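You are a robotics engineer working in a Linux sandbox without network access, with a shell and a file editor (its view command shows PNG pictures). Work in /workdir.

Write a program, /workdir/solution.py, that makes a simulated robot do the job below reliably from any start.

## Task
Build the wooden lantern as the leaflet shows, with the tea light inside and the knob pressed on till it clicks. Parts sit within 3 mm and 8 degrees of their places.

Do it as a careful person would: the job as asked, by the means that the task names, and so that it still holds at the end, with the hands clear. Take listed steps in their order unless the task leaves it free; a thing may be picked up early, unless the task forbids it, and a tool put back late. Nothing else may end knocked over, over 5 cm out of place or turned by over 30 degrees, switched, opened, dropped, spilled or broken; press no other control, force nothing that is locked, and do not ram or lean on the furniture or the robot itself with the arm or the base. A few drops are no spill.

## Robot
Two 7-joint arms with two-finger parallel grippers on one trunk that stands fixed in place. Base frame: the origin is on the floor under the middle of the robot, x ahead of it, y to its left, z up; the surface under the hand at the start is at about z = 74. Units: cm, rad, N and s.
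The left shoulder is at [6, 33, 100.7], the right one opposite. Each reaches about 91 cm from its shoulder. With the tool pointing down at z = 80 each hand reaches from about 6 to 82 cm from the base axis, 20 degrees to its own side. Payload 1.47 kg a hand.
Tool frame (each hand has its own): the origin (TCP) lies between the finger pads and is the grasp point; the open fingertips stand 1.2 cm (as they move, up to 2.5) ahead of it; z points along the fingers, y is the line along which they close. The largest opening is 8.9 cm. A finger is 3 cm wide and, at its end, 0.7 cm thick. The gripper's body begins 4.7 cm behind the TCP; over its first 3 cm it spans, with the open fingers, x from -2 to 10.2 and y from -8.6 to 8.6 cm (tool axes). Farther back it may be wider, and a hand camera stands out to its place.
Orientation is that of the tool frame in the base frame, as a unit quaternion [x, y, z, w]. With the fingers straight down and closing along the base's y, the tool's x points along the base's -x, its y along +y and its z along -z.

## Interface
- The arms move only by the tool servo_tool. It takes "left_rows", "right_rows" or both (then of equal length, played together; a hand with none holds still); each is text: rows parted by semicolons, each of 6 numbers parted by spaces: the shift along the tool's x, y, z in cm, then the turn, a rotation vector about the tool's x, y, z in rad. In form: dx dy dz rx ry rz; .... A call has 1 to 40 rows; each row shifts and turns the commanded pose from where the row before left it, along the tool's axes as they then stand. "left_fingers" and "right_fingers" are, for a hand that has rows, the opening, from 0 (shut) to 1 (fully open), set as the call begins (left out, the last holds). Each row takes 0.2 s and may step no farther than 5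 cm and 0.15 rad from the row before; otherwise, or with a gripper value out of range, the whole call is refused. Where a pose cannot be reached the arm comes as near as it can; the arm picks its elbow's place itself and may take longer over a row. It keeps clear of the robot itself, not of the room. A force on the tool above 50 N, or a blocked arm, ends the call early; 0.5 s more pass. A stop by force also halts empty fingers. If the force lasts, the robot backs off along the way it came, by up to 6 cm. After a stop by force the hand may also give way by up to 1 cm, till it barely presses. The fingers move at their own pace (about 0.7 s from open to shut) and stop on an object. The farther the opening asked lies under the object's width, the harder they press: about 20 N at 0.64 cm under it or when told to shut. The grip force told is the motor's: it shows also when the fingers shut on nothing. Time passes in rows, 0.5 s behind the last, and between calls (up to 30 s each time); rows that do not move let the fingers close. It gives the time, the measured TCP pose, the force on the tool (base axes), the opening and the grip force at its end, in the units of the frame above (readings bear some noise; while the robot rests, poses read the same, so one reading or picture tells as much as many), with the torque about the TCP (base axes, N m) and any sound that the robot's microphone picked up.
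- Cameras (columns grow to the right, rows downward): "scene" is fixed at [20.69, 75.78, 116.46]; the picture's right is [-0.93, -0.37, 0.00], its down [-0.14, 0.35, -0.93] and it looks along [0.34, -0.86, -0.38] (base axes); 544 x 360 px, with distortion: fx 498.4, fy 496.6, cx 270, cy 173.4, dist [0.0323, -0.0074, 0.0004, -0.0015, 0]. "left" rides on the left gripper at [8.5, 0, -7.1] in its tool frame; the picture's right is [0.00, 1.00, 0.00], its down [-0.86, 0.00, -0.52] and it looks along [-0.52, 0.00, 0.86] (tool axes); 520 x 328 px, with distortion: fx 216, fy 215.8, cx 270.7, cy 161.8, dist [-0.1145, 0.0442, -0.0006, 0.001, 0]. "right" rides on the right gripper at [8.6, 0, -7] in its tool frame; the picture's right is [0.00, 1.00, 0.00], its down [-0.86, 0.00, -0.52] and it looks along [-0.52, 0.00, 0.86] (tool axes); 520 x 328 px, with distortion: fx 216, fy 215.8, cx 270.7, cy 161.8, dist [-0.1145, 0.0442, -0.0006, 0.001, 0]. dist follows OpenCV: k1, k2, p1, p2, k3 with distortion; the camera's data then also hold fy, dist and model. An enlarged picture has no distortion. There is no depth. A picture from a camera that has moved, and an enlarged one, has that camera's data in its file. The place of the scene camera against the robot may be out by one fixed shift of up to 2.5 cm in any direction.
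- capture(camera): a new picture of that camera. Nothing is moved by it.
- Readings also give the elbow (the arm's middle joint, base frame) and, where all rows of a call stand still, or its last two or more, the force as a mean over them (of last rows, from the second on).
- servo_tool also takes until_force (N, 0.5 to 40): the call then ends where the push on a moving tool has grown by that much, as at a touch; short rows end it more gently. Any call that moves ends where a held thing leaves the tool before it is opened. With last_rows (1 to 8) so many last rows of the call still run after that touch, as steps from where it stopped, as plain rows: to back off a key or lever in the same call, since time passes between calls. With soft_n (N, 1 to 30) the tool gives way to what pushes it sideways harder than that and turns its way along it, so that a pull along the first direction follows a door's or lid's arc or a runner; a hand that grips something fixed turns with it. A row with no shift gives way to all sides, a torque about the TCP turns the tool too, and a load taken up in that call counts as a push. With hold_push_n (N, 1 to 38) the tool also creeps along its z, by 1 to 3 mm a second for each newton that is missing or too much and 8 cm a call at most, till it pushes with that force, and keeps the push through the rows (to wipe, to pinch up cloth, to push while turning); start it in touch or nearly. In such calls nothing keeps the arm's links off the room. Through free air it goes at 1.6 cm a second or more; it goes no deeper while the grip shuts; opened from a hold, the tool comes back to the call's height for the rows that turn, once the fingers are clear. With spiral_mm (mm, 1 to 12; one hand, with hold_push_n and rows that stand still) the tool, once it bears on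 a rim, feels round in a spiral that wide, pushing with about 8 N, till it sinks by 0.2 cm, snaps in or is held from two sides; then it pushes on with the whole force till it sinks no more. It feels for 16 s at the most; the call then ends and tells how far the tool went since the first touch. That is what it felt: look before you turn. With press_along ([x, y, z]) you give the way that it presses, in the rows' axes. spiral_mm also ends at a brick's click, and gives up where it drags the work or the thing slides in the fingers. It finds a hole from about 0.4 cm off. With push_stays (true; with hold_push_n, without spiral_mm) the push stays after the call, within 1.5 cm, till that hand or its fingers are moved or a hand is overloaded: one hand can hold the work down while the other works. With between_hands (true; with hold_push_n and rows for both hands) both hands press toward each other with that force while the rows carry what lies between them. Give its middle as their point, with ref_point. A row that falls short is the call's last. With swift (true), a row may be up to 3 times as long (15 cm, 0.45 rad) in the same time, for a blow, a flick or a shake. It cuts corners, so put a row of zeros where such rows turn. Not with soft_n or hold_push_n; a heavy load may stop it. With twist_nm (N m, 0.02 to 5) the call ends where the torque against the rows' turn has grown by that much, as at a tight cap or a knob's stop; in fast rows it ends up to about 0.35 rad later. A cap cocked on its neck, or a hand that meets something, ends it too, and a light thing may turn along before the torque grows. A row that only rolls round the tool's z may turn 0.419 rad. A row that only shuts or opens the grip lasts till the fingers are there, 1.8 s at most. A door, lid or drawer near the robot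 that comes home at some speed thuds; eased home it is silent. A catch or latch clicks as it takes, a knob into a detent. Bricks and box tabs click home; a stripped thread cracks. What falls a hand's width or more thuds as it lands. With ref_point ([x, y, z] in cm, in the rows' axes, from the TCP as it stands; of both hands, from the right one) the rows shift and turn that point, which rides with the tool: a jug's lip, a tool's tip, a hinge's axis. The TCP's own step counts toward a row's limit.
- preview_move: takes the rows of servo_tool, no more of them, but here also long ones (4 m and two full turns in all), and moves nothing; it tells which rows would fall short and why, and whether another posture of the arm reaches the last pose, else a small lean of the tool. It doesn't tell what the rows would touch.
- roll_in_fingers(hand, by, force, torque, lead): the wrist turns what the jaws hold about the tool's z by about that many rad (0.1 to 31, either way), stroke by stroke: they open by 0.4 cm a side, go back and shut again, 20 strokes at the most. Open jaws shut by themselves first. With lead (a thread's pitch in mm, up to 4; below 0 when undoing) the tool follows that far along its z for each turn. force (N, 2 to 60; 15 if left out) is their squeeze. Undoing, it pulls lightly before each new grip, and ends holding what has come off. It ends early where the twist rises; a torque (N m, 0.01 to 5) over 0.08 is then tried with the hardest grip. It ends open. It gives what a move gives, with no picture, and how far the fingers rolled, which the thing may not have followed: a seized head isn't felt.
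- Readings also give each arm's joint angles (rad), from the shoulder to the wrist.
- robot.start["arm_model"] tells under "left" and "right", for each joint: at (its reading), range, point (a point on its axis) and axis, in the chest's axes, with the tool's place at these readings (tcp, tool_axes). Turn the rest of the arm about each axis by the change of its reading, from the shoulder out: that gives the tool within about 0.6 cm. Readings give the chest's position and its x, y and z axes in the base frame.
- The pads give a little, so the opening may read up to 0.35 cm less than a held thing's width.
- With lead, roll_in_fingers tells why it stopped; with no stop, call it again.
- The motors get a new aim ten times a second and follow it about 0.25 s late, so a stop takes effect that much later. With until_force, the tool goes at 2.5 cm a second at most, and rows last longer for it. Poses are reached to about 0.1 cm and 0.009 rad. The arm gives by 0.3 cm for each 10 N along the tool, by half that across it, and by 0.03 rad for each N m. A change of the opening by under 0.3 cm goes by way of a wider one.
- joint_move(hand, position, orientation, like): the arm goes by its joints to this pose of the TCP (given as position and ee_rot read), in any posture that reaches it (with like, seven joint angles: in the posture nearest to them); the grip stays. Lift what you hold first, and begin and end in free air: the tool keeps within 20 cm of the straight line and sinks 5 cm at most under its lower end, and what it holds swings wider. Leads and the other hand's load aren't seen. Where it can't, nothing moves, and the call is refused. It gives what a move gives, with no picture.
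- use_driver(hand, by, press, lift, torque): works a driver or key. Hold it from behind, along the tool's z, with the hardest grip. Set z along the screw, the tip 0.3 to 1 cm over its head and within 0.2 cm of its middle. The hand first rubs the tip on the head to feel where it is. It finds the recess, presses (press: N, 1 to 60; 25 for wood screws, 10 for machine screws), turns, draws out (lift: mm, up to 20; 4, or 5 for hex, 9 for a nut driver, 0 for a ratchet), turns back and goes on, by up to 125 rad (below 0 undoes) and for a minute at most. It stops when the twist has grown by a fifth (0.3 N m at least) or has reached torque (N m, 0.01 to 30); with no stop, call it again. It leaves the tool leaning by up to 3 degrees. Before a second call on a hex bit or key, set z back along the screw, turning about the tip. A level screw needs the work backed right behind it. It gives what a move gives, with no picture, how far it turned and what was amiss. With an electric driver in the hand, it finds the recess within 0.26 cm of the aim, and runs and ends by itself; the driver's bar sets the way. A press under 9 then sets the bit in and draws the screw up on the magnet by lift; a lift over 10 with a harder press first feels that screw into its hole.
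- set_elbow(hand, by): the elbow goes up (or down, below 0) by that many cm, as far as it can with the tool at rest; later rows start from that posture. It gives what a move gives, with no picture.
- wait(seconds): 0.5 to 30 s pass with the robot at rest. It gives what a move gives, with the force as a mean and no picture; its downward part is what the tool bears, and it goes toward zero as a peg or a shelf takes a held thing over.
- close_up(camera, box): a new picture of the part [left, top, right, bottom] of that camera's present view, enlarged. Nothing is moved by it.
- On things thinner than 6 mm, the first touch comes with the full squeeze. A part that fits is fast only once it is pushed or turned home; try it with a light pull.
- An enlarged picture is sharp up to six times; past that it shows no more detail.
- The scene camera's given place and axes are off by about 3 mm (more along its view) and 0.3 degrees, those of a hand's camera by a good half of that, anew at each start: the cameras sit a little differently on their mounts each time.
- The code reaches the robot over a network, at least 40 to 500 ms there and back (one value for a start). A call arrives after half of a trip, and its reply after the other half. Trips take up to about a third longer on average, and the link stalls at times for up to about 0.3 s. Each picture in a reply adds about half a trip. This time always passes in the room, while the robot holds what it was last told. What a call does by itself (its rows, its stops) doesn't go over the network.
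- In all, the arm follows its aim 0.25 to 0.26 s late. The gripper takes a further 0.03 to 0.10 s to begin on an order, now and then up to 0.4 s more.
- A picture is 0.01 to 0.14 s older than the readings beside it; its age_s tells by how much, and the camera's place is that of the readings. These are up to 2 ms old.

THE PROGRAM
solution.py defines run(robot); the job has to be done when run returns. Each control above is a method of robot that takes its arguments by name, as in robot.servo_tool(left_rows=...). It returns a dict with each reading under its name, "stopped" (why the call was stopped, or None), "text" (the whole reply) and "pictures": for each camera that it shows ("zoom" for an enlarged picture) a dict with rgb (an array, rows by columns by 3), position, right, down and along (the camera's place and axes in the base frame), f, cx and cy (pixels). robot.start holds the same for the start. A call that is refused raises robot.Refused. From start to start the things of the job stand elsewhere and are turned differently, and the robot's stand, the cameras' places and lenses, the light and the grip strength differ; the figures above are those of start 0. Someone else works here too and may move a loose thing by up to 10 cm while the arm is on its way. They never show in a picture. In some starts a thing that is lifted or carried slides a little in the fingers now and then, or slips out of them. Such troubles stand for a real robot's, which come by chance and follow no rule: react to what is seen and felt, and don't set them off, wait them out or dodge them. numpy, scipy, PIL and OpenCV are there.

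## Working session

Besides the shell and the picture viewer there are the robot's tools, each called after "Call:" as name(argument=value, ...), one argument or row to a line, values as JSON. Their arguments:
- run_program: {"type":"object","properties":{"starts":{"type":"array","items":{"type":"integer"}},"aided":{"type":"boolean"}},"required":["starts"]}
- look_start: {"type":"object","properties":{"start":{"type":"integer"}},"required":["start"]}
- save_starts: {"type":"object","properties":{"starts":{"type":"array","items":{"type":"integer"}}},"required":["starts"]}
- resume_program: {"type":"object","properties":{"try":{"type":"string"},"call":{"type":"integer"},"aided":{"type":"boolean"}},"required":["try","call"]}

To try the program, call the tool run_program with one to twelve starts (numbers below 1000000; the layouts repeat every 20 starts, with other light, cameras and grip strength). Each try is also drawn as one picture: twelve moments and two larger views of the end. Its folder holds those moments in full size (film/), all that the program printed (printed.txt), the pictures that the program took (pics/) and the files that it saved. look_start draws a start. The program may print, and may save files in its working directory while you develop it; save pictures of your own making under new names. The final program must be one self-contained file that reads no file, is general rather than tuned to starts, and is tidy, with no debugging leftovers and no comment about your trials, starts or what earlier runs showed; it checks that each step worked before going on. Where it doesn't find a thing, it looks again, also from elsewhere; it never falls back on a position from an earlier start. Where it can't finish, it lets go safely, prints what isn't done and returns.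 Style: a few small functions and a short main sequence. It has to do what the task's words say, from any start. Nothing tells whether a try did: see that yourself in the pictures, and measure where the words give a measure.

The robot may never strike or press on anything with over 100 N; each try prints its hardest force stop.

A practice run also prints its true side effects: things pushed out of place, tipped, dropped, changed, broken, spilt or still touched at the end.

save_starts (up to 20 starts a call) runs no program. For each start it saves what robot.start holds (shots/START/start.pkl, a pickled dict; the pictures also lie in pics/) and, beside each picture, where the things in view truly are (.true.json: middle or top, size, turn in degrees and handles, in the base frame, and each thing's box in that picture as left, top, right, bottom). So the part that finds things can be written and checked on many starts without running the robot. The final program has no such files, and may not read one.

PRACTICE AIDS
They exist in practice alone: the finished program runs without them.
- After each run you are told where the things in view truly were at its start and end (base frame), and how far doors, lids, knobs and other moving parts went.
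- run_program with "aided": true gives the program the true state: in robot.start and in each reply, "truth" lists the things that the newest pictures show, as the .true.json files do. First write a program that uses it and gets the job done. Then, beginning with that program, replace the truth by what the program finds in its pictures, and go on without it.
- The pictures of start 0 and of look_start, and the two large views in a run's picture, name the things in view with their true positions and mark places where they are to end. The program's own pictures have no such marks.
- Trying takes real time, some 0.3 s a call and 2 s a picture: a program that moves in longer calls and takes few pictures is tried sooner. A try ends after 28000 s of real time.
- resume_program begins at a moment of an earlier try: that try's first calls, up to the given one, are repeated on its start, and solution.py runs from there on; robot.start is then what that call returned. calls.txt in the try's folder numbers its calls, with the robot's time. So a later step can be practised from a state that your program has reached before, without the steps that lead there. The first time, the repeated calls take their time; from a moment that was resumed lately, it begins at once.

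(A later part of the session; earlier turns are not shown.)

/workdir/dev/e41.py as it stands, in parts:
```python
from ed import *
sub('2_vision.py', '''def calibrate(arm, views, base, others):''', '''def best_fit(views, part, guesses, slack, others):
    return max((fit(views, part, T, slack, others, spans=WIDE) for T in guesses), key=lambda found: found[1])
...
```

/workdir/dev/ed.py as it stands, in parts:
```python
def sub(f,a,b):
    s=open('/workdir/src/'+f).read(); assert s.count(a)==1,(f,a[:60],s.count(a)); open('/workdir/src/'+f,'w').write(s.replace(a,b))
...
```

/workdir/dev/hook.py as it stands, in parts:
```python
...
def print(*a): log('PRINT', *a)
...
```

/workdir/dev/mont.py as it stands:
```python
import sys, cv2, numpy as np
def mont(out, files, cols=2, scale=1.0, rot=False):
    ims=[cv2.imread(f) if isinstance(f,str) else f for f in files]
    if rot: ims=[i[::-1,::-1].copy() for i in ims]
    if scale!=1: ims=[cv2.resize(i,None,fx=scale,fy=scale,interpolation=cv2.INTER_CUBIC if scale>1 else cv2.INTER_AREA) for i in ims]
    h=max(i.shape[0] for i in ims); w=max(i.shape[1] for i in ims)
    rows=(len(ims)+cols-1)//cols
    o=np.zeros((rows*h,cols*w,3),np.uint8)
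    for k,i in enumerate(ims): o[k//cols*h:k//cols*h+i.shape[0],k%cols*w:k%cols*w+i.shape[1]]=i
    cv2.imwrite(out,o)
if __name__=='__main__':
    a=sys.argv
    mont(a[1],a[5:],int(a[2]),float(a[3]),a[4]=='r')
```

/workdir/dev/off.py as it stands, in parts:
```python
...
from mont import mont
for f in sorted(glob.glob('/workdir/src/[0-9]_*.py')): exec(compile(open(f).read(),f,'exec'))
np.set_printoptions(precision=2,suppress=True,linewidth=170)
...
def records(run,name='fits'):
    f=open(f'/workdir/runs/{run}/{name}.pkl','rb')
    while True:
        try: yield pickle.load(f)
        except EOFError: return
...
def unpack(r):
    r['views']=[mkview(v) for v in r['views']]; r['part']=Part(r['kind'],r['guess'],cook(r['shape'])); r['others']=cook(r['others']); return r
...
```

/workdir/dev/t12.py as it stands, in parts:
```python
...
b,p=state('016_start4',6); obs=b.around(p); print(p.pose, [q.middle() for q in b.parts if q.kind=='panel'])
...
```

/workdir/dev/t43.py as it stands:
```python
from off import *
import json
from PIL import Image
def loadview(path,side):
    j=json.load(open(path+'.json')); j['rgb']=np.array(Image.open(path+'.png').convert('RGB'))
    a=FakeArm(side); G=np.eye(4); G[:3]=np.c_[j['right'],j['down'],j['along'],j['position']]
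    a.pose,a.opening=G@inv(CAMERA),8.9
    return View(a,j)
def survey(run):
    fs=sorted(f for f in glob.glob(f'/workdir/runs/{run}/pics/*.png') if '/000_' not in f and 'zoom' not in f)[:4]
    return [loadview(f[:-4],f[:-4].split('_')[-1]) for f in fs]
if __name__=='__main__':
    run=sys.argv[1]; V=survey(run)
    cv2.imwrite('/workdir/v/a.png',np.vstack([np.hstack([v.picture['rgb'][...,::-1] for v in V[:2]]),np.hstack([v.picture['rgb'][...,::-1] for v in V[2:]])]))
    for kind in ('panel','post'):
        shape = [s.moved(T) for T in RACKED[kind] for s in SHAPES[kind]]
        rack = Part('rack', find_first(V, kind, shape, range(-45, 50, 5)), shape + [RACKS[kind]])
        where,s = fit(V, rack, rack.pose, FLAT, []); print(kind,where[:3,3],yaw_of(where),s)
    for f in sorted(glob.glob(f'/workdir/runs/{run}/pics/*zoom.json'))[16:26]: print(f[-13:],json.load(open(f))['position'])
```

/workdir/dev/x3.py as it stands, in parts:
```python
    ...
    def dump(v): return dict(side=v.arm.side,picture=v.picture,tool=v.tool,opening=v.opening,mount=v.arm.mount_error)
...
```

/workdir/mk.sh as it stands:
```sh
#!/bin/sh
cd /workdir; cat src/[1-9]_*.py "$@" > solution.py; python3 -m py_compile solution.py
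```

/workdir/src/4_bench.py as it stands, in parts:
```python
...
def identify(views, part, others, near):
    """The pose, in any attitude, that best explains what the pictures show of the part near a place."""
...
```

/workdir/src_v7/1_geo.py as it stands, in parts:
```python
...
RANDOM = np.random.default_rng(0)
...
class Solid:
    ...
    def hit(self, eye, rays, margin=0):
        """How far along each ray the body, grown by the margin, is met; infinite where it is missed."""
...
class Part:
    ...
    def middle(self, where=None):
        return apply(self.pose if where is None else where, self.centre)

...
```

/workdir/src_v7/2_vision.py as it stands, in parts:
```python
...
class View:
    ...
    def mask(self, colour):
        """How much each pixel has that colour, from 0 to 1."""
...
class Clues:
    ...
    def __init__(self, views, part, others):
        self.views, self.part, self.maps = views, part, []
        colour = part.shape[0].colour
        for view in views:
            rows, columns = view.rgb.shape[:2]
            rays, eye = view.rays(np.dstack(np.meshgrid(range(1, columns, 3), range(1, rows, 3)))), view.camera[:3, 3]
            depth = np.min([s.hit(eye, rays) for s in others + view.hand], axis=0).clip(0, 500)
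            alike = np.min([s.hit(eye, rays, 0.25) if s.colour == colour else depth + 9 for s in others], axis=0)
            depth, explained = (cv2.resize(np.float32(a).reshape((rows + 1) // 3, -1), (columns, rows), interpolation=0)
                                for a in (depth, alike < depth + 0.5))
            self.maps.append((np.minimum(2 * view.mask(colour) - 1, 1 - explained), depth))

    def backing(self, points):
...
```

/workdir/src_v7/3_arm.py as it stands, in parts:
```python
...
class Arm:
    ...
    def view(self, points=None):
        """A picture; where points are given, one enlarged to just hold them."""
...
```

```bash
cd /workdir; cat src/3_arm.py; cat dev/drop.py
```

```text
# ---------------------------------------------------------------- moving

OPEN, UPPER_ARM, FOREARM = 8.9, 29.8, 35.1
CAMERA = pose((8.5, 0, -7.1)) @ spin(-31.2, 1) @ spin(90)
WRIST_BALL = 7.5 * Rotation.create_group('I').apply((0, 0.6, 0.8))
Posture = collections.namedtuple('Posture', 'wrist length bearing twist bend roll')


class Arm:
    """One arm with its hand and camera.

    It keeps track of the commanded pose (aim), of the part in its fingers (load) and of that part's pose there (held).
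    """

    def __init__(self, robot, side):
        self.robot, self.side, self.reading = robot, side, robot.start
        self.sign = 1 if side == 'left' else -1
        self.shoulder = np.add(robot.start['chest position'], robot.start['arm_model'][side]['point'][1])
        self.rest = pointing_down((34, 40 * self.sign, 110), 150 * self.sign)
        self.aim, self.mount_error, self.gains = self.pose, np.eye(4), np.ones(3)
        self.wall, self.knocks, self.heard = -np.inf, [], ''
        self.load, self.held, self.width = None, None, None

    def read(self, name):
        return np.array(self.reading[f'{self.side}_{name}'])

    @property
    def pose(self):
        return pose(self.read('position'), Rotation.from_quat(self.read('ee_rot')).as_rotvec())

    @property
    def opening(self):
        return float(self.read('gripper_width'))

    def posture(self, T):
        """The wrist's place and the joints' rough angles (degrees) for a tool pose, with the elbow up."""
        fingers, neck = T[:3, 2], T[:3, 3] - 24.7 * T[:3, 2] - self.shoulder
        wrist = neck
        for _ in range(3):
            length, bearing = norm(wrist), np.arctan2(wrist[1], wrist[0])
            fold = np.arccos(min((FOREARM ** 2 + length ** 2 - UPPER_ARM ** 2) / (2 * FOREARM * length), 1))
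            pitch = np.arcsin(wrist[2] / length) - fold - 0.22
            c, s, cp, sp = np.cos(bearing), np.sin(bearing), np.cos(pitch), np.sin(pitch)
            ahead, aside, up = np.array([(c * cp, s * cp, sp), (-s, c, 0), (-c * sp, -s * sp, cp)])
            twist = np.arctan(-(fingers @ aside) * (fingers @ up) / ((fingers @ up) ** 2 + 0.05))
            x, y = (np.cos(twist) * aside + np.sin(twist) * up) @ T[:3, :2]
            roll = np.arctan2(x, -y)
            wrist = neck - 7.6 * T[:3, :2] @ (np.cos(roll), np.sin(roll))
        bend = np.arctan2(np.copysign(np.hypot(fingers @ up, fingers @ aside), -fingers @ up), fingers @ ahead)
        twist = np.arctan2(abs(fingers @ aside), abs(fingers @ up) + 0.3)
        return Posture(wrist + self.shoulder, norm(wrist), *np.degrees((bearing, twist, bend, roll)))

    def strain(self, T):
        """Cost of a pose: above 10 where the arm can hardly take it, nears the wall or has run into something."""
        p = self.posture(T)
        excess = (p.length - 61.5, 24 - p.length, -self.sign * p.bearing - 50, p.twist - 45, 12 - p.bend,
                  abs(p.roll) - 138, self.wall + 12 - min(T[1, 3] - 4, p.wrist[1]))
        knocks = sum(norm(T[:3, 3] - place) < 10 for place in self.knocks)
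        return np.maximum(excess, 0) ** 2 @ (2, 0.33, 0.2, 0.03, 0.1, 0.025, 3) + 50 * knocks

    def within_reach(self, T):
        inward = np.r_[self.shoulder[:2] - T[:2, 3], 0]
        for _ in range(60):
            if self.posture(T).length < 63.8:
                break
            T = shifted(T, 0.5 * inward / norm(inward))
        return T

    def body(self, T, opening=OPEN):
        """Points on the hand and the wrist at a tool pose."""
        return np.r_[apply(T, hand_skin(opening)), self.posture(T).wrist + WRIST_BALL]

    def winding(self, T):
        """Yaw of the tool, counted so that turning between two poses never passes the last joint's end stop."""
        p = self.posture(T)
        middle = 180 + p.bearing + (self.sign * np.degrees(self.read('joint angles')[6]) if T is self.aim else p.roll)
        return middle + (heading(T)[0] - middle + 180) % 360 - 180

    def call(self, control, **arguments):
        """Make a call that moves the arm. Tells why it was stopped, and notices when the load is lost."""
        self.reading = control(**arguments)
        self.heard += str(self.reading.get('heard') or '')
        if any(word in str(self.reading['stopped']) for word in ('limit', 'blocked')):
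            self.knocks.append(self.pose[:3, 3])
        if self.load:
            self.load.pose = self.pose @ self.held
            if self.opening < max(0.4 * self.width, self.width - 0.8):
                kind, self.load, self.aim = self.load.kind, None, self.pose
                raise Trouble(f'the {kind} slipped out of the fingers')
        return self.reading['stopped']

    def play(self, poses, opening=None, **options):
        """Pass through the poses, one row each. Tells whether the move was stopped."""
        for start in range(0, len(poses), 40):
            chain = [self.aim] + poses[start:start + 40]
            rows = [screw(inv(a) @ b) for a, b in zip(chain, chain[1:])]
            options[self.side + '_rows'] = ';'.join(' '.join(f'{v:.5f}' for v in row) for row in rows)
            if opening is not None:
                options[self.side + '_fingers'] = opening / OPEN
            stopped, self.aim = self.call(self.robot.servo_tool, **options), chain[-1]
            if stopped:
                line = [a @ pose(k * r[:3], k * r[3:]) for a, r in zip(chain, rows) for k in np.linspace(0, 1, 9)]
                nearest = min(line, key=lambda T: norm(T[:3, 3] - self.pose[:3, 3]))
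                self.aim = nearest if "row's line" in stopped else self.pose
                return True
        return False

    def line(self, goal, step, start=None):
        """Poses on the straight way to the goal."""
        start = self.aim if start is None else start
        way = screw(inv(start) @ goal)
        count = int(max(norm(way[:3]) / step, norm(way[3:]) / 0.13)) + 1
        return [start @ pose(way[:3] * k, way[3:] * k) for k in np.arange(1, count + 1) / count]

    def move(self, goal, step=3.0, opening=None, **options):
        return self.play(self.line(goal, step), opening, **options)

    def grip(self, opening):
        self.play([self.aim], opening)

    def trim(self, share):
        """In free air, draw the believed aim toward the measured pose."""
        off = share * screw(inv(self.aim) @ self.pose)
        self.aim = self.aim @ pose(off[:3], off[3:])

    def glide(self, poses, opening=None, **options):
        """Move through free air."""
        if self.play(poses, opening, **options):
            raise Trouble(f'the {self.side} arm was stopped on its way: ' + self.reading['stopped'])

    def lags(self):
        off = screw(inv(self.aim) @ self.pose)
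        return norm(off[:3]) > 0.9 or norm(off[3:]) > 0.05

    def swing(self, goal):
        """Go to a pose high above the bench by the joints, and end with the elbow up."""
        p = self.posture(goal)
        like = np.radians([-self.sign * p.bearing, 0, 0, 100, 0, p.bend, self.sign * p.roll])
        try:
            stopped = self.call(self.robot.joint_move, hand=self.side, position=goal[:3, 3].tolist(),
                                orientation=Rotation.from_matrix(goal[:3, :3]).as_quat().tolist(), like=like.tolist())
        except self.robot.Refused:
            return False
        self.aim = self.pose
        return not stopped

    def rise(self, level):
        if self.aim[2, 3] < level:
            self.glide(self.line(self.within_reach(raised(self.aim, level - self.aim[2, 3])), 3.0))

    def route(self, goal, obstacles):
        """Waypoints from above the aim to above the goal, just high enough for the hand and its load."""
        ends = np.array([np.r_[T[:3, 3], self.winding(T), heading(T)[1]] for T in (self.aim, goal)])
        count = int(abs((ends[1] - ends[0]) / (3, 3, 3, 7, 0.1, 0.1, 0.1)).max()) + 2
        way = [pose(x[:3], x[4:]) @ pointing_down((0, 0, 0), x[3]) for x in np.linspace(*ends, count)]
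        load = skin(self.load.solids(self.held), 1.0) if self.load else np.zeros((0, 3))
        heights = [T[2, 3] + headroom(np.r_[self.body(T), apply(T, load)], obstacles, 2.5 if self.load else 3.5)
                   for T in map(self.within_reach, way)]
        return [self.within_reach(raised(T, min(max(heights[:i + 2]), max(heights[max(i - 1, 0):])) - T[2, 3]))
                for i, T in enumerate(way)]

    def cross(self, goal, obstacles, opening):
        """Follow the route. Where the wrist turns over on it, go back the same way, as nothing else undoes that."""
        poses, pace = [self.aim], 2.5 if self.load else 4.5
        for waypoint in self.route(goal, obstacles):
            poses += self.line(waypoint, pace, poses[-1])
        self.glide(poses[1:], opening)
        if abs(self.read('joint angles')[4]) > 2.3:
            self.glide(poses[-2::-1])
            raise Trouble(f'the {self.side} wrist cannot turn that way')

    def travel(self, goal, obstacles, opening=None):
        """Rise, cross over the obstacles while turning, and come down gently on the goal."""
        if len(self.knocks) > 2:
            raise Stuck(f'the {self.side} arm keeps running into something')
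        self.cross(goal, obstacles, opening)
        if abs(self.read('joint angles')[2]) > 1.1 or self.lags():
            self.rise(112 if self.load else 106)
            self.swing(self.aim)
            self.cross(goal, obstacles, opening)
        if norm(goal - self.aim) > 0.01 and not self.lags():
            self.glide(self.line(goal, 0.5), until_force=8)
        if self.lags():
            self.aim = self.pose
            raise Trouble(f'the {self.side} arm does not get to where it should')
        self.trim(0.3)

    def settle(self, goal, point, tolerance):
        """Nudge the tool until a point that rides on it is at its place for the goal. Tells whether it touched."""
        for attempt in range(10):
            nudge = 0.03 * (attempt > 0) * np.array([np.cos(2.4 * attempt), np.sin(2.4 * attempt), 0])
            if self.move(shifted(goal, nudge), 0.4, until_force=6) or norm(self.read('wrist_force')) > 4:
                return True
            self.trim(0.3)
            if (abs(apply(self.pose, point) - apply(goal, point)) < tolerance).all():
                break
        return False

    def view(self, points=None):
        """A picture; where points are given, one enlarged to just hold them."""
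        if points is None:
            return View(self, self.robot.capture(camera=self.side)['pictures'][self.side])
        whole = View(self, self.robot.start['pictures'][self.side])
        whole.given = self.pose @ CAMERA
        pixels, size = whole.project(points), np.array(whole.rgb.shape[1::-1])
        low, high = np.clip([pixels.min(axis=0) - 10, pixels.max(axis=0) + 10], 0, size)
        half = size / 2 * np.clip(((high - low) / size).max(), 1 / 6, 1)
        middle = np.clip((low + high) / 2, half, size - half)
        frame = [int(v) for v in np.r_[middle - half, middle + half]]
        return View(self, self.robot.close_up(camera=self.side, box=frame)['pictures']['zoom'])


def looking_at(point, distance, yaw, tilt, aside=0):
    """Tool pose whose camera sees the point from that far, tilted from the vertical and turned aside."""
    tool = pointing_down((0, 0, 0), yaw, tilt - 31.2)
    sight = apply(tool @ CAMERA @ spin(aside, 1), (0, 0, distance))
    return pose(np.asarray(point) - sight) @ tool


def look(arm, point, distance, obstacles, yaw, tilt, aside=0):
    """Bring the open hand to a clear, easy pose near the wished one, from which it sees the point."""
    choices = []
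    for turn, lean, back in itertools.product(range(-180, 180, 20), (0, 12, -12, 24, -24, -40, -55), (0, 5, 10)):
        T = looking_at(point, distance + back, yaw + turn, tilt + lean, aside)
        choices.append((abs(turn) / 25 + abs(lean) / 8 + back / 3 + 2 * arm.strain(T), T))
    best, lowest = None, np.inf
    for cost, T in sorted(choices, key=lambda choice: choice[0]):
        if cost < lowest:
            cost += 10 * (3 - distances(arm.body(T), obstacles).min())
            best, lowest = (T, cost) if cost < lowest else (best, lowest)
    arm.travel(best, obstacles, OPEN)


def park(arm, obstacles):
    if norm(arm.aim[:3, 3] - arm.rest[:3, 3]) > 2:
        arm.rise(105)
        if not arm.swing(arm.rest):
            arm.travel(arm.rest, obstacles)


# ======== dev: let go of things on purpose, to exercise the recovery
_P = {'tea light': 0.1, 'post': 0.12, 'panel': 0.5, 'frame': 0.3, 'roof': 0.5, 'knob': 0.2}
_glide = Arm.glide
def glide(self, poses, opening=None, **o):
    if '_R' not in _G: _G['_R'] = np.random.default_rng(int(self.robot.start['pictures']['scene']['rgb'].sum()))
    R = _G['_R']
    if self.load and sys._getframe(1).f_code.co_name == 'cross' and len(poses) > 4 and not hasattr(self.load, 'dropped'):
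        self.load.dropped = 1
        if R.random() < _P[self.load.kind]:
            path = np.cumsum([0] + [norm(a[:3, 3] - b[:3, 3]) for a, b in zip(poses, poses[1:])])
            k = max(1, min(int(np.searchsorted(path, R.uniform(0.1, 0.95) * path[-1])), len(poses) - 2))
            _glide(self, poses[:k]); load, self.load = self.load, None
            self.play(poses[k:k + 2], min(self.opening + 0.8, OPEN)); self.load = load
            log('DROP', load.kind, load.middle(self.pose @ self.held))
            self.play([self.aim], 0)
            return _glide(self, poses[k + 2:] or [self.aim])
    _glide(self, poses, opening, **o)
Arm.glide = glide
_install = install
def install(bench, kind, seat):
    if _G['t'] > 3600: raise Trouble('dev time cap')
    try: _install(bench, kind, seat)
    except Trouble as t: log('FAILED', kind); raise
_locate = locate
def locate(bench, part):
    if _G['t'] > 3600: raise Stuck('dev time cap')
    _locate(bench, part)
```

```bash
cd /workdir/dev; cat mkid.py t17.py; cat t50.py; ls -la ids.pkl; du -sh ../runs; df -h /workdir | tail -1
```

```text
# collect identify calls (views, others, near, truth) into ids.pkl
from off import *
import re,os
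out=pickle.load(open('ids.pkl','rb')) if os.path.exists('ids.pkl') else []
for run in sys.argv[1:]:
    L=open(f'/workdir/runs/{run}/log.txt').read().split('\n'); want={}; seen={}
    for a,l in zip(L,L[1:]):
        m=re.search(r'^\[(\d+)\] identify (.*) near \[(.*?)\] s=([\d.]+) at \[(.*?)\].*err \[(.*?)\].*ttilt (\d+)',l); f=re.search(r'fit#(\d+)',a)
        if not(m and f): continue
        v=lambda s:np.array(s.split(),float); true=v(m[5])-v(m[6]); key=(m[2],*np.round(true/2))
        seen[key]=seen.get(key,0)+1
        if seen[key]<=3 and norm((true-v(m[3]))[:2])<17: want[int(f[1])]=dict(run=run,t=int(m[1]),near=v(m[3]),true=true,ttilt=int(m[7]),fit=int(f[1]))
    for j,r in enumerate(records(run)):
        if j in want: out.append(dict(want[j],r=r))
pickle.dump(out,open('ids.pkl','wb')); print(len(out))
from off import *
from multiprocessing import Pool
C=pickle.load(open('ids.pkl','rb'))
def one(i):
    c=C[i]; r=unpack(dict(c['r'])); t=time.process_time(); p=r['part']
    w,s=identify(r['views'],p,r['others'],c['near']); e=abs(p.middle(w)-c['true']).max()
    return i,c['run'][3:],c['t'],p.kind,round(s,2),round(e,1),round(np.degrees(np.arccos(np.clip(w[2,2],-1,1)))),c['ttilt'],round(time.process_time()-t)
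ids=[int(a) for a in sys.argv[1:]] or range(len(C))
with Pool(2) as P: R=P.map(one,ids,1)
for r in R:
    if r[4]<0.5 or r[5]>0.5 or len(R)<20: print(*r)
print(len(R),'mean s',np.mean([r[4] for r in R]),'cpu',np.mean([r[-1] for r in R]))
from t43 import *
import os
rows=[]
def feats(path,side):
    v=loadview(path,side); g=v.white_balance(); im=v.picture['rgb'].astype(np.float32)
    y=im.mean(axis=2); hp=y-cv2.GaussianBlur(y,(0,0),1.0)
    pad=np.zeros(y.shape,np.uint8)
    for i in (0,3): cv2.fillConvexPoly(pad,cv2.convexHull(np.int32(v.project(v.hand[i].points))),1)
    core=cv2.erode(pad,np.ones((11,11)))>0; rim=(cv2.dilate(pad,np.ones((9,9)))>0)&~core; rim[260:]=0
    gr=np.hypot(cv2.Sobel(y,5,1,0),cv2.Sobel(y,5,0,1))/8; con=cv2.dilate(y,np.ones((9,9)))-cv2.erode(y,np.ones((9,9)))
    sharp=np.percentile((cv2.dilate(gr,np.ones((5,5)))/(con+1))[rim&(con>50)],50)
    return [np.log(g[1]/g[0]),np.log(g[1]/g[2]),np.log(np.median(y)),1.48*np.median(abs(hp[core])),sharp,(im.max(axis=2)>252).mean(),v.f]
for n in range(200,280):
    for s in('left','right'): rows.append((n,s[0],feats(f'/workdir/shots/{n}/pics/000_{s}',s)))
old=[]
for d in glob.glob('/workdir/runs/02[2-9]*'):
    for s in('left','right'):
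        if os.path.exists(f'{d}/pics/000_{s}.png'): old.append(feats(f'{d}/pics/000_{s}',s))
A=np.array([r[2] for r in rows]); O=np.array(old)
for k,name in enumerate('red blue bright noise sharp clip f'.split()):
    o=np.argsort(A[:,k]); f=lambda i:f'{rows[i][0]}{rows[i][1]}:{A[i,k]:.2f}'
    print(name,'tried',O[:,k].min().round(2),O[:,k].max().round(2),'| low',*map(f,o[:4]),'| high',*map(f,o[::-1][:4]))
-rw-r--r-- 1 agent agent 21250467 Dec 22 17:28 ids.pkl
5.5G	../runs
/dev/vda        252G  7.2G   75G   9% /
```

```bash
cd /workdir/dev; python3 - <<'E'
import pickle
C=pickle.load(open('ids.pkl','rb')); print(len(C), sorted(set(c['run'] for c in C)))
E
cp ids.pkl ids_old.pkl; time python3 mkid.py 020_start14 020_start34 020_start54 020_start55 021_start40 021_start41 021_start42 021_start43 021_start44 021_start45 021_start46 021_start47 023_start41 023_start43 023_start44 023_start45 023_start48 023_start49 023_start51 023_start52 024_start43 024_start44 024_start45 024_start54 024_start55 024_start57 026_start50 026_start53 026_start56 026_start58 026_start59 026_start61 026_start62 026_start64 028_start20 028_start24
python3 - <<'E'
import sys; sys.path.insert(0,'/workdir/dev')
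from off import *
C=pickle.load(open('ids.pkl','rb'))
for j,r in enumerate(records('034_start206')):
    if j in (40,41,56,57,60,61,63,64,69,70): C.append(dict(run='034_start206',t=j,near=np.array([70.1,-29.5,74] if j in(40,56,60,63,69) else [70.,-28,74]),true=np.array([68.2,-24.7,77.0]),ttilt=90,fit=j,r=r))
pickle.dump(C,open('ids.pkl','wb'))
import collections; print(len(C),collections.Counter(c['r']['kind'] for c in C))
E
```

```text
81 ['015_start14', '015_start16', '016_start0', '016_start15', '016_start4', '016_start7', '016_start8', '017_start20', '017_start21', '017_start22', '017_start23', '017_start24', '017_start26', '017_start27', '017_start35']
236
246 Counter({'panel': 135, 'post': 47, 'roof': 27, 'base': 14, 'knob': 9, 'frame': 9, 'tea light': 5})
real	0m2.822s
user	0m1.632s
sys	0m0.461s
```

```bash
cd /workdir/dev; cat > t51.py <<'E'
# usage: t51.py kinds|ids  -> identify regression
import os; os.environ['OPENBLAS_NUM_THREADS']='1'
from off import *
from multiprocessing import Pool
cv2.setNumThreads(1)
C=pickle.load(open('ids.pkl','rb'))
def one(i):
    global RANDOM
    RANDOM.bit_generator.state=np.random.default_rng(i+int(os.environ.get('SEED',0))).bit_generator.state
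    c=C[i]; r=unpack(dict(c['r'])); t=time.process_time(); p=r['part']
    w,s=identify(r['views'],p,r['others'],c['near']); e=abs(p.middle(w)-c['true']).max()
    return i,c['run'][:3]+'_'+c['run'].split('start')[1],c['t'],p.kind,round(s,2),round(e,1),round(np.degrees(np.arccos(np.clip(w[2,2],-1,1)))),c['ttilt'],round(time.process_time()-t)
A=sys.argv[1:]
ids=[i for i,c in enumerate(C) if not A or str(i) in A or c['r']['kind'].split()[0] in A]
with Pool(2) as P: R=P.map(one,ids,1)
bad=[r for r in R if r[4]<=0.4 or r[5]>0.8]
for r in R:
    if r in bad or len(R)<15: print(*r)
print(len(R),'bad',len(bad),'mean s',np.mean([r[4] for r in R]).round(3),'cpu',np.mean([r[-1] for r in R]).round(1))
E
time python3 t51.py post frame tea
```

```text
236 034_206 40 post 0.17 24.2 48 90 9
237 034_206 41 post 0.22 2.1 35 90 9
238 034_206 56 post 0.18 24.2 37 90 9
239 034_206 57 post 0.28 2.3 28 90 9
240 034_206 60 post 0.18 24.3 137 90 10
241 034_206 61 post 0.28 2.4 149 90 8
242 034_206 63 post 0.15 25.5 142 90 9
243 034_206 64 post 0.23 2.5 33 90 9
244 034_206 69 post 0.15 23.7 140 90 9
245 034_206 70 post 0.27 2.9 33 90 9
61 bad 10 mean s 0.655 cpu 6.0
real	3m7.199s
user	5m56.712s
sys	0m7.641s
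```

```bash
cd /workdir/dev; cat ed.py; python3 - <<'E'
from ed import *
sub('2_vision.py','''            depth = np.min([s.hit(eye, rays) for s in others + view.hand], axis=0).clip(0, 500)
            alike = np.min([s.hit(eye, rays, 0.25) if s.colour == colour else depth + 9 for s in others], axis=0)
            depth, explained = (cv2.resize(np.float32(a).reshape((rows + 1) // 3, -1), (columns, rows), interpolation=0)
                                for a in (depth, alike < depth + 0.5))
            self.maps.append((np.minimum(2 * view.mask(colour) - 1, 1 - explained), depth))
''','''            depths = [np.full(len(rays), 500)] + [s.hit(eye, rays) for s in others + view.hand]
            alike = np.array([False] + [s.colour == colour for s in others + view.hand])[np.argmin(depths, axis=0)]
            depth, explained = (cv2.resize(np.float32(a).reshape((rows + 1) // 3, -1), (columns, rows), interpolation=0)
                                for a in (np.min(depths, axis=0), alike))
            self.maps.append((np.minimum(2 * view.mask(colour) - 1, 1 - cv2.dilate(explained, np.ones((5, 5)))), depth))
''')
E
time python3 t51.py 236 237 238 239 240 241 242 243 244 245
```

```text
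def sub(f,a,b):
    s=open('/workdir/src/'+f).read(); assert s.count(a)==1,(f,a[:60],s.count(a)); open('/workdir/src/'+f,'w').write(s.replace(a,b))
def between(f,a,b,new):
    s=open('/workdir/src/'+f).read(); i=s.index(a); j=s.index(b,i+1) if b else len(s); open('/workdir/src/'+f,'w').write(s[:i]+new+s[j:])
236 034_206 40 post 0.79 0.0 90 90 9
237 034_206 41 post 0.85 0.1 90 90 7
238 034_206 56 post 0.83 0.1 90 90 8
239 034_206 57 post 0.82 0.0 89 90 6
240 034_206 60 post 0.83 0.1 89 90 9
241 034_206 61 post 0.85 0.0 90 90 8
242 034_206 63 post 0.81 0.2 89 90 8
243 034_206 64 post 0.84 0.1 90 90 9
244 034_206 69 post 0.82 0.0 90 90 8
245 034_206 70 post 0.81 0.1 91 90 9
10 bad 0 mean s 0.825 cpu 8.1
real	0m43.770s
user	1m21.276s
sys	0m1.158s
```

```bash
cd /workdir/dev; time timeout 570 python3 t51.py post frame tea roof base knob
```

```text
35 017_22 1395 base 0.63 5.8 0 0 9
36 017_22 1441 base 0.07 7.4 2 0 10
120 021_45 1935 base 0.07 7.7 3 0 6
121 021_45 2007 base 0.11 3.7 3 0 6
138 023_43 1217 base 0.14 6.3 7 0 6
139 023_43 1323 base 0.12 6.8 3 0 6
147 023_44 2055 base 0.06 10.4 1 0 6
148 023_44 2125 base 0.1 8.9 3 0 6
154 023_44 3425 base 0.1 22.4 7 0 9
156 023_44 5378 base 0.04 7.4 3 90 8
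157 023_44 5426 base 0.05 7.0 1 90 10
164 023_45 4009 base 0.17 4.6 3 0 9
165 023_45 4101 base 0.06 5.2 3 0 8
166 023_45 4154 base 0.04 5.3 4 0 8
111 bad 14 mean s 0.726 cpu 6.8
real	6m26.394s
user	12m25.981s
sys	0m9.116s
```

```bash
cd /workdir/dev; sed -i "s#glob.glob('/workdir/src/\[0-9\]_\*.py')#glob.glob(__import__('os').environ.get('SRC','/workdir/src')+'/[0-9]_*.py')#" off.py; head -4 off.py; time SRC=/workdir/src_v7 python3 t51.py base
```

```text
import sys, pickle, glob, numpy as np, cv2, time
sys.path.insert(0,'/workdir/dev')
from mont import mont
for f in sorted(glob.glob(__import__('os').environ.get('SRC','/workdir/src')+'/[0-9]_*.py')): exec(compile(open(f).read(),f,'exec'))
35 017_22 1395 base 0.62 5.8 0 0 7
36 017_22 1441 base 0.08 6.9 2 0 8
120 021_45 1935 base 0.03 4.8 2 0 7
121 021_45 2007 base 0.12 6.2 3 0 8
138 023_43 1217 base 0.11 6.6 7 0 8
139 023_43 1323 base 0.07 5.4 3 0 8
147 023_44 2055 base 0.06 10.4 1 0 8
148 023_44 2125 base 0.05 10.8 3 0 8
154 023_44 3425 base 0.1 22.4 7 0 12
156 023_44 5378 base 0.04 6.0 1 90 11
157 023_44 5426 base 0.08 4.4 3 90 11
164 023_45 4009 base 0.41 5.7 0 0 9
165 023_45 4101 base 0.06 5.6 5 0 8
166 023_45 4154 base 0.05 5.2 3 0 8
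14 bad 14 mean s 0.134 cpu 8.6
real	1m2.997s
user	2m1.595s
sys	0m1.098s
```

```bash
cd /workdir; ./mk.sh; awk 'length>120' solution.py | wc -l; ./mk.sh dev/hook.py
```

```text
0
```

Call:
run_program(
  starts=[206,109,120,121,122,123,124,125,126,127],
)

```text
start 206: the program ran to its end; ended at 1573 s after 737 calls; force stops 0; side effects: none; picture: runs/035_start206/film.png
truly, at the start (base frame, cm): battery tea light middle [55.4, 2.3, 76.8], turned -167.0 degrees; lantern post middle [57.5, 23.0, 81.3], turned -90.0 degrees; lantern post middle [62.5, 23.0, 81.3], turned -90.0 degrees; lantern post middle [67.5, 23.0, 81.3], turned -90.0 degrees; lantern post middle [72.5, 23.0, 81.3], turned -90.0 degrees; lantern panel middle [59.0, 11.0, 80.1], turned -90.0 degrees; lantern panel middle [63.0, 11.0, 80.1], turned -90.0 degrees; lantern panel middle [67.0, 11.0, 80.1], turned -90.0 degrees; lantern panel middle [71.0, 11.0, 80.1], turned -90.0 degrees; lantern frame middle [66.7, -20.8, 75.5], turned -75.0 degrees; lantern roof middle [60.3, -42.2, 78.0], turned -147.0 degrees; lantern knob middle [51.1, -27.5, 76.2], turned 18.0 degrees; lantern project board middle [61.0, -6.5, 75.1], turned -90.0 degrees; lantern base middle [65.0, -6.5, 75.8], turned -90.0 degrees
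truly, at the end (base frame, cm): battery tea light middle [59.5, -3.6, 78.0], turned -63.0 degrees; lantern post middle [63.5, -8.1, 81.9], turned -93.0 degrees; lantern post middle [63.9, 0.3, 81.9], turned -94.0 degrees; lantern post middle [55.1, -7.7, 81.9], turned -93.0 degrees; lantern post middle [55.5, 0.7, 81.9], turned -92.0 degrees; lantern panel middle [63.7, -4.0, 81.9], turned -93.0 degrees; lantern panel middle [59.3, -7.9, 81.9], turned 177.0 degrees; lantern panel middle [59.6, 0.6, 81.9], turned 178.0 degrees; lantern panel middle [55.3, -3.4, 81.9], turned -92.0 degrees; lantern frame middle [59.6, -3.7, 87.8], turned -93.0 degrees; lantern roof middle [59.6, -3.7, 90.7], turned -93.0 degrees; lantern knob middle [59.6, -3.7, 94.1], turned 43.0 degrees

start 109: the program ran to its end; ended at 826 s after 464 calls; force stops 0; side effects: none; picture: runs/035_start109/film.png
truly, at the start (base frame, cm): battery tea light middle [28.1, -27.4, 76.8], turned 131.0 degrees; lantern post middle [37.5, 13.0, 81.3], turned -90.0 degrees; lantern post middle [42.5, 13.0, 81.3], turned -90.0 degrees; lantern post middle [47.5, 13.0, 81.3], turned -90.0 degrees; lantern post middle [52.5, 13.0, 81.3], turned -90.0 degrees; lantern panel middle [39.0, 1.0, 80.1], turned -90.0 degrees; lantern panel middle [43.0, 1.0, 80.1], turned -90.0 degrees; lantern panel middle [47.0, 1.0, 80.1], turned -90.0 degrees; lantern panel middle [51.0, 1.0, 80.1], turned -90.0 degrees; lantern frame middle [48.5, -32.5, 75.5], turned -86.0 degrees; lantern roof middle [29.1, -18.1, 78.0], turned -2.0 degrees; lantern knob middle [38.5, -51.3, 76.2], turned 2.0 degrees; lantern base middle [45.0, -16.5, 75.8], turned -90.0 degrees; lantern project board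 middle [41.0, -16.5, 75.1], turned -90.0 degrees; lantern leaflet middle [71.6, -28.2, 87.3], turned -80.0 degrees
truly, at the end (base frame, cm): battery tea light middle [45.1, -16.2, 78.0], turned 164.0 degrees; lantern post middle [49.3, -20.3, 81.9], turned -179.0 degrees; lantern post middle [40.9, -20.4, 81.9], turned -89.0 degrees; lantern post middle [49.2, -11.9, 81.9], turned -179.0 degrees; lantern post middle [40.8, -12.0, 81.9], turned -90.0 degrees; lantern panel middle [45.2, -20.3, 81.9], turned -179.0 degrees; lantern panel middle [49.3, -16.1, 81.9], turned -89.0 degrees; lantern panel middle [40.9, -16.2, 81.9], turned -89.0 degrees; lantern panel middle [45.1, -12.0, 81.9], turned -179.0 degrees; lantern frame middle [45.1, -16.2, 87.8], turned -179.0 degrees; lantern roof middle [45.0, -16.2, 90.7], turned -89.0 degrees; lantern knob middle [45.0, -16.2, 94.1], turned 54.0 degrees; lantern base middle [45.1, -16.2, 75.8], turned -89.0 degrees; lantern project board middle [41.0, -16.5, 75.1], turned -90.0 degrees

start 120: the program ran to its end; ended at 869 s after 451 calls; force stops 0; side effects: none; picture: runs/035_start120/film.png
truly, at the start (base frame, cm): battery tea light middle [35.0, 17.1, 76.8], turned 10.0 degrees; lantern post middle [42.5, 33.0, 81.3], turned -90.0 degrees; lantern post middle [47.5, 33.0, 81.3], turned -90.0 degrees; lantern post middle [52.5, 33.0, 81.3], turned -90.0 degrees; lantern post middle [57.5, 33.0, 81.3], turned -90.0 degrees; lantern panel middle [44.0, 21.0, 80.1], turned -90.0 degrees; lantern panel middle [48.0, 21.0, 80.1], turned -90.0 degrees; lantern panel middle [52.0, 21.0, 80.1], turned -90.0 degrees; lantern panel middle [56.0, 21.0, 80.1], turned -90.0 degrees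; lantern frame middle [53.5, -12.5, 75.5], turned -86.0 degrees; lantern roof middle [35.5, -22.9, 78.0], turned 57.0 degrees; lantern knob middle [62.7, 1.5, 75.3], turned -126.0 degrees; lantern base middle [50.0, 3.5, 75.8], turned -90.0 degrees; lantern project board middle [46.0, 3.5, 75.1], turned -90.0 degrees; blue sock middle [69.9, 49.6, 74.4], its own corners (two of the hem, then the upper outer ends) [[55.8, 53.3, 74.5], [69.1, 43.0, 74.5], [85.1, 50.2, 74.6], [82.4, 55.3, 74.7]], the middle of its top edge [67.0, 50.0, 74.1], 100% lying open; lantern leaflet middle [79.7, 4.5, 87.3], turned -89.0 degrees
truly, at the end (base frame, cm): battery tea light middle [49.9, 3.5, 78.0], turned 18.0 degrees; lantern post middle [54.2, -0.7, 81.9], turned -90.0 degrees; lantern post middle [54.2, 7.7, 81.9], turned -90.0 degrees; lantern post middle [45.7, -0.7, 81.9], turned -90.0 degrees; lantern post middle [45.7, 7.7, 81.9], turned -92.0 degrees; lantern panel middle [54.2, 3.5, 81.9], turned -90.0 degrees; lantern panel middle [50.0, -0.8, 81.9], turned 0.0 degrees; lantern panel middle [50.0, 7.6, 81.9], turned 0.0 degrees; lantern panel middle [45.7, 3.5, 81.9], turned -90.0 degrees; lantern frame middle [49.9, 3.5, 87.8], turned -90.0 degrees; lantern roof middle [49.9, 3.5, 90.7], turned 0.0 degrees; lantern knob middle [49.9, 3.5, 94.1], turned -62.0 degrees

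start 121: the program ran to its end; ended at 797 s after 431 calls; force stops 0; side effects: none; picture: runs/035_start121/film.png
truly, at the start (base frame, cm): battery tea light middle [40.6, 16.4, 76.8], turned 54.0 degrees; lantern post middle [47.5, 28.0, 81.3], turned -90.0 degrees; lantern post middle [52.5, 28.0, 81.3], turned -90.0 degrees; lantern post middle [57.5, 28.0, 81.3], turned -90.0 degrees; lantern post middle [62.5, 28.0, 81.3], turned -90.0 degrees; lantern panel middle [49.0, 16.0, 80.1], turned -90.0 degrees; lantern panel middle [53.0, 16.0, 80.1], turned -90.0 degrees; lantern panel middle [57.0, 16.0, 80.1], turned -90.0 degrees; lantern panel middle [61.0, 16.0, 80.1], turned -90.0 degrees; lantern frame middle [58.5, -17.5, 75.5], turned -86.0 degrees; lantern roof middle [45.8, -38.4, 77.9], turned -63.0 degrees; lantern knob middle [38.1, -23.1, 76.2], turned -88.0 degrees; lantern base middle [55.0, -1.5, 75.8], turned -90.0 degrees; lantern project board middle [51.0, -1.5, 75.1], turned -90.0 degrees
truly, at the end (base frame, cm): battery tea light middle [54.8, -1.4, 78.0], turned 159.0 degrees; lantern post middle [59.0, -5.6, 81.9], turned -90.0 degrees; lantern post middle [59.0, 2.8, 81.9], turned -90.0 degrees; lantern post middle [50.6, -5.6, 81.9], turned -90.0 degrees; lantern post middle [50.6, 2.8, 81.9], turned -89.0 degrees; lantern panel middle [59.0, -1.3, 81.9], turned -90.0 degrees; lantern panel middle [54.9, -5.6, 81.9], turned 0.0 degrees; lantern panel middle [54.8, 2.8, 81.9], turned 0.0 degrees; lantern panel middle [50.7, -1.4, 81.9], turned -90.0 degrees; lantern frame middle [54.9, -1.4, 87.8], turned -89.0 degrees; lantern roof middle [54.9, -1.4, 90.7], turned 1.0 degrees; lantern knob middle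 [54.9, -1.4, 94.1], turned -64.0 degrees

start 122: the program ran to its end; ended at 1021 s after 476 calls; force stops 0; side effects: none; picture: runs/035_start122/film.png
truly, at the start (base frame, cm): battery tea light middle [28.2, -26.5, 76.8], turned 161.0 degrees; lantern post middle [37.5, 18.0, 81.3], turned -90.0 degrees; lantern post middle [42.5, 18.0, 81.3], turned -90.0 degrees; lantern post middle [47.5, 18.0, 81.3], turned -90.0 degrees; lantern post middle [52.5, 18.0, 81.3], turned -90.0 degrees; lantern panel middle [39.0, 6.0, 80.1], turned -90.0 degrees; lantern panel middle [43.0, 6.0, 80.1], turned -90.0 degrees; lantern panel middle [47.0, 6.0, 80.1], turned -90.0 degrees; lantern panel middle [51.0, 6.0, 80.1], turned -90.0 degrees; lantern frame middle [48.5, -27.5, 75.5], turned -86.0 degrees; lantern roof middle [44.2, -54.0, 77.1], turned -63.0 degrees; lantern knob middle [49.5, -38.9, 76.2], turned 100.0 degrees; lantern base middle [45.0, -11.5, 75.8], turned -90.0 degrees; lantern project board middle [41.0, -11.5, 75.1], turned -90.0 degrees; lantern leaflet middle [68.7, -3.9, 87.3], turned -88.0 degrees
truly, at the end (base frame, cm): battery tea light middle [45.1, -11.0, 78.0], turned -177.0 degrees; lantern post middle [49.3, -15.2, 81.9], turned 179.0 degrees; lantern post middle [49.3, -6.8, 81.9], turned -91.0 degrees; lantern post middle [40.8, -15.1, 81.9], turned -90.0 degrees; lantern post middle [40.9, -6.7, 81.9], turned 180.0 degrees; lantern panel middle [49.3, -11.0, 81.9], turned -91.0 degrees; lantern panel middle [45.1, -15.1, 81.9], turned 179.0 degrees; lantern panel middle [45.1, -6.8, 81.9], turned 179.0 degrees; lantern panel middle [40.9, -10.9, 81.9], turned -90.0 degrees; lantern frame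 middle [45.1, -10.9, 87.8], turned -91.0 degrees; lantern roof middle [45.1, -10.9, 90.7], turned 0.0 degrees; lantern knob middle [45.1, -10.9, 94.1], turned 142.0 degrees

start 123: the program ran to its end; ended at 782 s after 417 calls; force stops 0; side effects: none; picture: runs/035_start123/film.png
truly, at the start (base frame, cm): battery tea light middle [43.1, 16.7, 76.8], turned 110.0 degrees; lantern post middle [47.5, 28.0, 81.3], turned -90.0 degrees; lantern post middle [52.5, 28.0, 81.3], turned -90.0 degrees; lantern post middle [57.5, 28.0, 81.3], turned -90.0 degrees; lantern post middle [62.5, 28.0, 81.3], turned -90.0 degrees; lantern panel middle [49.0, 16.0, 80.1], turned -90.0 degrees; lantern panel middle [53.0, 16.0, 80.1], turned -90.0 degrees; lantern panel middle [57.0, 16.0, 80.1], turned -90.0 degrees; lantern panel middle [61.0, 16.0, 80.1], turned -90.0 degrees; lantern frame middle [44.2, -16.9, 75.5], turned 26.0 degrees; lantern roof middle [50.0, -34.8, 78.0], turned -43.0 degrees; lantern knob middle [62.0, -43.8, 75.3], turned 96.0 degrees; lantern project board middle [51.0, -1.5, 75.1], turned -90.0 degrees; lantern base middle [55.0, -1.5, 75.8], turned -90.0 degrees
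truly, at the end (base frame, cm): battery tea light middle [55.0, -1.7, 78.0], turned -142.0 degrees; lantern post middle [59.2, -5.9, 81.9], turned -91.0 degrees; lantern post middle [59.3, 2.6, 81.9], turned -91.0 degrees; lantern post middle [50.8, -5.8, 81.9], turned -90.0 degrees; lantern post middle [50.9, 2.6, 81.9], turned -91.0 degrees; lantern panel middle [59.2, -1.7, 81.9], turned -91.0 degrees; lantern panel middle [55.0, -5.8, 81.9], turned -1.0 degrees; lantern panel middle [55.1, 2.6, 81.9], turned -1.0 degrees; lantern panel middle [50.9, -1.7, 81.9], turned -90.0 degrees; lantern frame middle [55.1, -1.6, 87.8], turned 0.0 degrees; lantern roof middle [55.1, -1.5, 90.7], turned -1.0 degrees; lantern knob middle [55.1, -1.5, 94.1], turned 154.0 degrees

start 124: the program ran to its end; ended at 1050 s after 486 calls; force stops 0; side effects: none; picture: runs/035_start124/film.png
truly, at the start (base frame, cm): battery tea light middle [36.8, -22.7, 76.8], turned -170.0 degrees; lantern post middle [42.5, 33.0, 81.3], turned -90.0 degrees; lantern post middle [47.5, 33.0, 81.3], turned -90.0 degrees; lantern post middle [52.5, 33.0, 81.3], turned -90.0 degrees; lantern post middle [57.5, 33.0, 81.3], turned -90.0 degrees; lantern panel middle [44.0, 21.0, 80.1], turned -90.0 degrees; lantern panel middle [48.0, 21.0, 80.1], turned -90.0 degrees; lantern panel middle [52.0, 21.0, 80.1], turned -90.0 degrees; lantern panel middle [56.0, 21.0, 80.1], turned -90.0 degrees; lantern frame middle [53.5, -12.5, 75.5], turned -86.0 degrees; lantern roof middle [44.6, -34.7, 77.7], turned -116.0 degrees; lantern knob middle [38.2, -16.8, 76.2], turned 135.0 degrees; lantern base middle [50.0, 3.5, 75.8], turned -90.0 degrees; lantern project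 board middle [46.0, 3.5, 75.1], turned -90.0 degrees; lantern leaflet middle [72.7, -2.6, 87.3], turned -89.0 degrees
truly, at the end (base frame, cm): battery tea light middle [50.0, 3.5, 78.0], turned 148.0 degrees; lantern post middle [54.2, -0.8, 81.9], turned -93.0 degrees; lantern post middle [54.4, 7.6, 81.9], turned -93.0 degrees; lantern post middle [45.8, -0.6, 81.9], turned -91.0 degrees; lantern post middle [45.9, 7.8, 81.9], turned -88.0 degrees; lantern panel middle [54.3, 3.5, 81.9], turned -91.0 degrees; lantern panel middle [50.0, -0.7, 81.9], turned -1.0 degrees; lantern panel middle [50.2, 7.7, 81.9], turned -1.0 degrees; lantern panel middle [45.9, 3.6, 81.9], turned -91.0 degrees; lantern frame middle [50.1, 3.5, 87.8], turned -91.0 degrees; lantern roof middle [50.0, 3.5, 90.7], turned 179.0 degrees; lantern knob middle [50.0, 3.5, 94.1], turned 153.0 degrees

start 125: the program ran to its end; ended at 751 s after 423 calls; force stops 0; side effects: none; picture: runs/035_start125/film.png
truly, at the start (base frame, cm): battery tea light middle [54.8, 5.7, 76.8], turned -107.0 degrees; lantern post middle [37.5, 28.0, 81.3], turned -90.0 degrees; lantern post middle [42.5, 28.0, 81.3], turned -90.0 degrees; lantern post middle [47.5, 28.0, 81.3], turned -90.0 degrees; lantern post middle [52.5, 28.0, 81.3], turned -90.0 degrees; lantern panel middle [39.0, 16.0, 80.1], turned -90.0 degrees; lantern panel middle [43.0, 16.0, 80.1], turned -90.0 degrees; lantern panel middle [47.0, 16.0, 80.1], turned -90.0 degrees; lantern panel middle [51.0, 16.0, 80.1], turned -90.0 degrees; lantern frame middle [29.8, -9.5, 75.5], turned -44.0 degrees; lantern roof middle [33.3, -33.8, 78.0], turned 17.0 degrees; lantern knob middle [54.8, -34.3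, 76.2], turned 48.0 degrees; lantern base middle [45.0, -1.5, 75.8], turned -90.0 degrees; lantern project board middle [41.0, -1.5, 75.1], turned -90.0 degrees; blue sock middle [64.9, 44.5, 74.4], its own corners (two of the hem, then the upper outer ends) [[50.8, 48.2, 74.5], [64.1, 37.9, 74.5], [80.1, 45.2, 74.6], [77.4, 50.2, 74.7]], the middle of its top edge [62.1, 45.0, 74.1], 100% lying open; lantern leaflet middle [71.4, -14.1, 87.3], turned -84.0 degrees
truly, at the end (base frame, cm): battery tea light middle [45.1, -1.7, 78.0], turned -30.0 degrees; lantern post middle [49.4, -5.8, 81.9], turned -89.0 degrees; lantern post middle [49.2, 2.6, 81.9], turned -90.0 degrees; lantern post middle [40.9, -5.9, 81.9], turned -180.0 degrees; lantern post middle [40.8, 2.5, 81.9], turned -87.0 degrees; lantern panel middle [49.3, -1.7, 81.9], turned -89.0 degrees; lantern panel middle [45.2, -5.9, 81.9], turned 1.0 degrees; lantern panel middle [45.0, 2.5, 81.9], turned 0.0 degrees; lantern panel middle [41.0, -1.8, 81.9], turned -90.0 degrees; lantern frame middle [45.1, -1.6, 87.8], turned -89.0 degrees; lantern roof middle [45.1, -1.6, 90.7], turned 1.0 degrees; lantern knob middle [45.1, -1.6, 94.1], turned 104.0 degrees

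start 126: the program ran to its end; ended at 880 s after 484 calls; force stops 0; side effects: none; picture: runs/035_start126/film.png
truly, at the start (base frame, cm): battery tea light middle [55.4, 2.3, 76.8], turned -167.0 degrees; lantern post middle [57.5, 23.0, 81.3], turned -90.0 degrees; lantern post middle [62.5, 23.0, 81.3], turned -90.0 degrees; lantern post middle [67.5, 23.0, 81.3], turned -90.0 degrees; lantern post middle [72.5, 23.0, 81.3], turned -90.0 degrees; lantern panel middle [59.0, 11.0, 80.1], turned -90.0 degrees; lantern panel middle [63.0, 11.0, 80.1], turned -90.0 degrees; lantern panel middle [67.0, 11.0, 80.1], turned -90.0 degrees; lantern panel middle [71.0, 11.0, 80.1], turned -90.0 degrees; lantern frame middle [66.7, -20.8, 75.5], turned -75.0 degrees; lantern roof middle [60.3, -42.2, 78.0], turned -147.0 degrees; lantern knob middle [51.1, -27.5, 76.2], turned 18.0 degrees; lantern project board middle [61.0, -6.5, 75.1], turned -90.0 degrees; lantern base middle [65.0, -6.5, 75.8], turned -90.0 degrees
truly, at the end (base frame, cm): battery tea light middle [65.0, -6.6, 78.0], turned -118.0 degrees; lantern post middle [69.2, -10.7, 81.9], turned -90.0 degrees; lantern post middle [69.2, -2.3, 81.9], turned -90.0 degrees; lantern post middle [60.8, -10.8, 81.9], turned -90.0 degrees; lantern post middle [60.7, -2.4, 81.9], turned -90.0 degrees; lantern panel middle [69.2, -6.5, 81.9], turned -90.0 degrees; lantern panel middle [65.1, -10.7, 81.9], turned -179.0 degrees; lantern panel middle [65.0, -2.3, 81.9], turned 0.0 degrees; lantern panel middle [60.8, -6.6, 81.9], turned -90.0 degrees; lantern frame middle [65.0, -6.5, 87.8], turned -90.0 degrees; lantern roof middle [65.0, -6.4, 90.7], turned -180.0 degrees;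 lantern knob middle [65.0, -6.4, 94.1], turned 25.0 degrees

start 127: the program ran to its end; ended at 854 s after 491 calls; force stops 0; side effects: none; picture: runs/035_start127/film.png
truly, at the start (base frame, cm): battery tea light middle [43.9, -23.5, 76.8], turned -131.0 degrees; lantern post middle [42.5, 18.0, 81.3], turned -90.0 degrees; lantern post middle [47.5, 18.0, 81.3], turned -90.0 degrees; lantern post middle [52.5, 18.0, 81.3], turned -90.0 degrees; lantern post middle [57.5, 18.0, 81.3], turned -90.0 degrees; lantern panel middle [44.0, 6.0, 80.1], turned -90.0 degrees; lantern panel middle [48.0, 6.0, 80.1], turned -90.0 degrees; lantern panel middle [52.0, 6.0, 80.1], turned -90.0 degrees; lantern panel middle [56.0, 6.0, 80.1], turned -90.0 degrees; lantern frame middle [56.2, -31.6, 75.5], turned 85.0 degrees; lantern roof middle [45.6, -52.3, 77.1], turned 146.0 degrees; lantern knob middle [64.8, -45.1, 75.3], turned -151.0 degrees; lantern base middle [50.0, -11.5, 75.8], turned -90.0 degrees; lantern project board middle [46.0, -11.5, 75.1], turned -90.0 degrees; lantern leaflet middle [76.5, -2.4, 87.3], turned -83.0 degrees
truly, at the end (base frame, cm): battery tea light middle [50.1, -11.5, 78.0], turned -110.0 degrees; lantern post middle [54.3, -15.6, 81.9], turned 180.0 degrees; lantern post middle [54.3, -7.3, 81.9], turned -90.0 degrees; lantern post middle [45.9, -15.6, 81.9], turned -180.0 degrees; lantern post middle [45.9, -7.2, 81.9], turned 179.0 degrees; lantern panel middle [54.3, -11.4, 81.9], turned -91.0 degrees; lantern panel middle [50.0, -15.6, 81.9], turned -180.0 degrees; lantern panel middle [50.1, -7.3, 81.9], turned 0.0 degrees; lantern panel middle [45.9, -11.5, 81.9], turned -90.0 degrees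; lantern frame middle [50.1, -11.4, 87.8], turned 90.0 degrees; lantern roof middle [50.1, -11.5, 90.7], turned -180.0 degrees; lantern knob middle [50.1, -11.5, 94.1], turned -111.0 degrees
```

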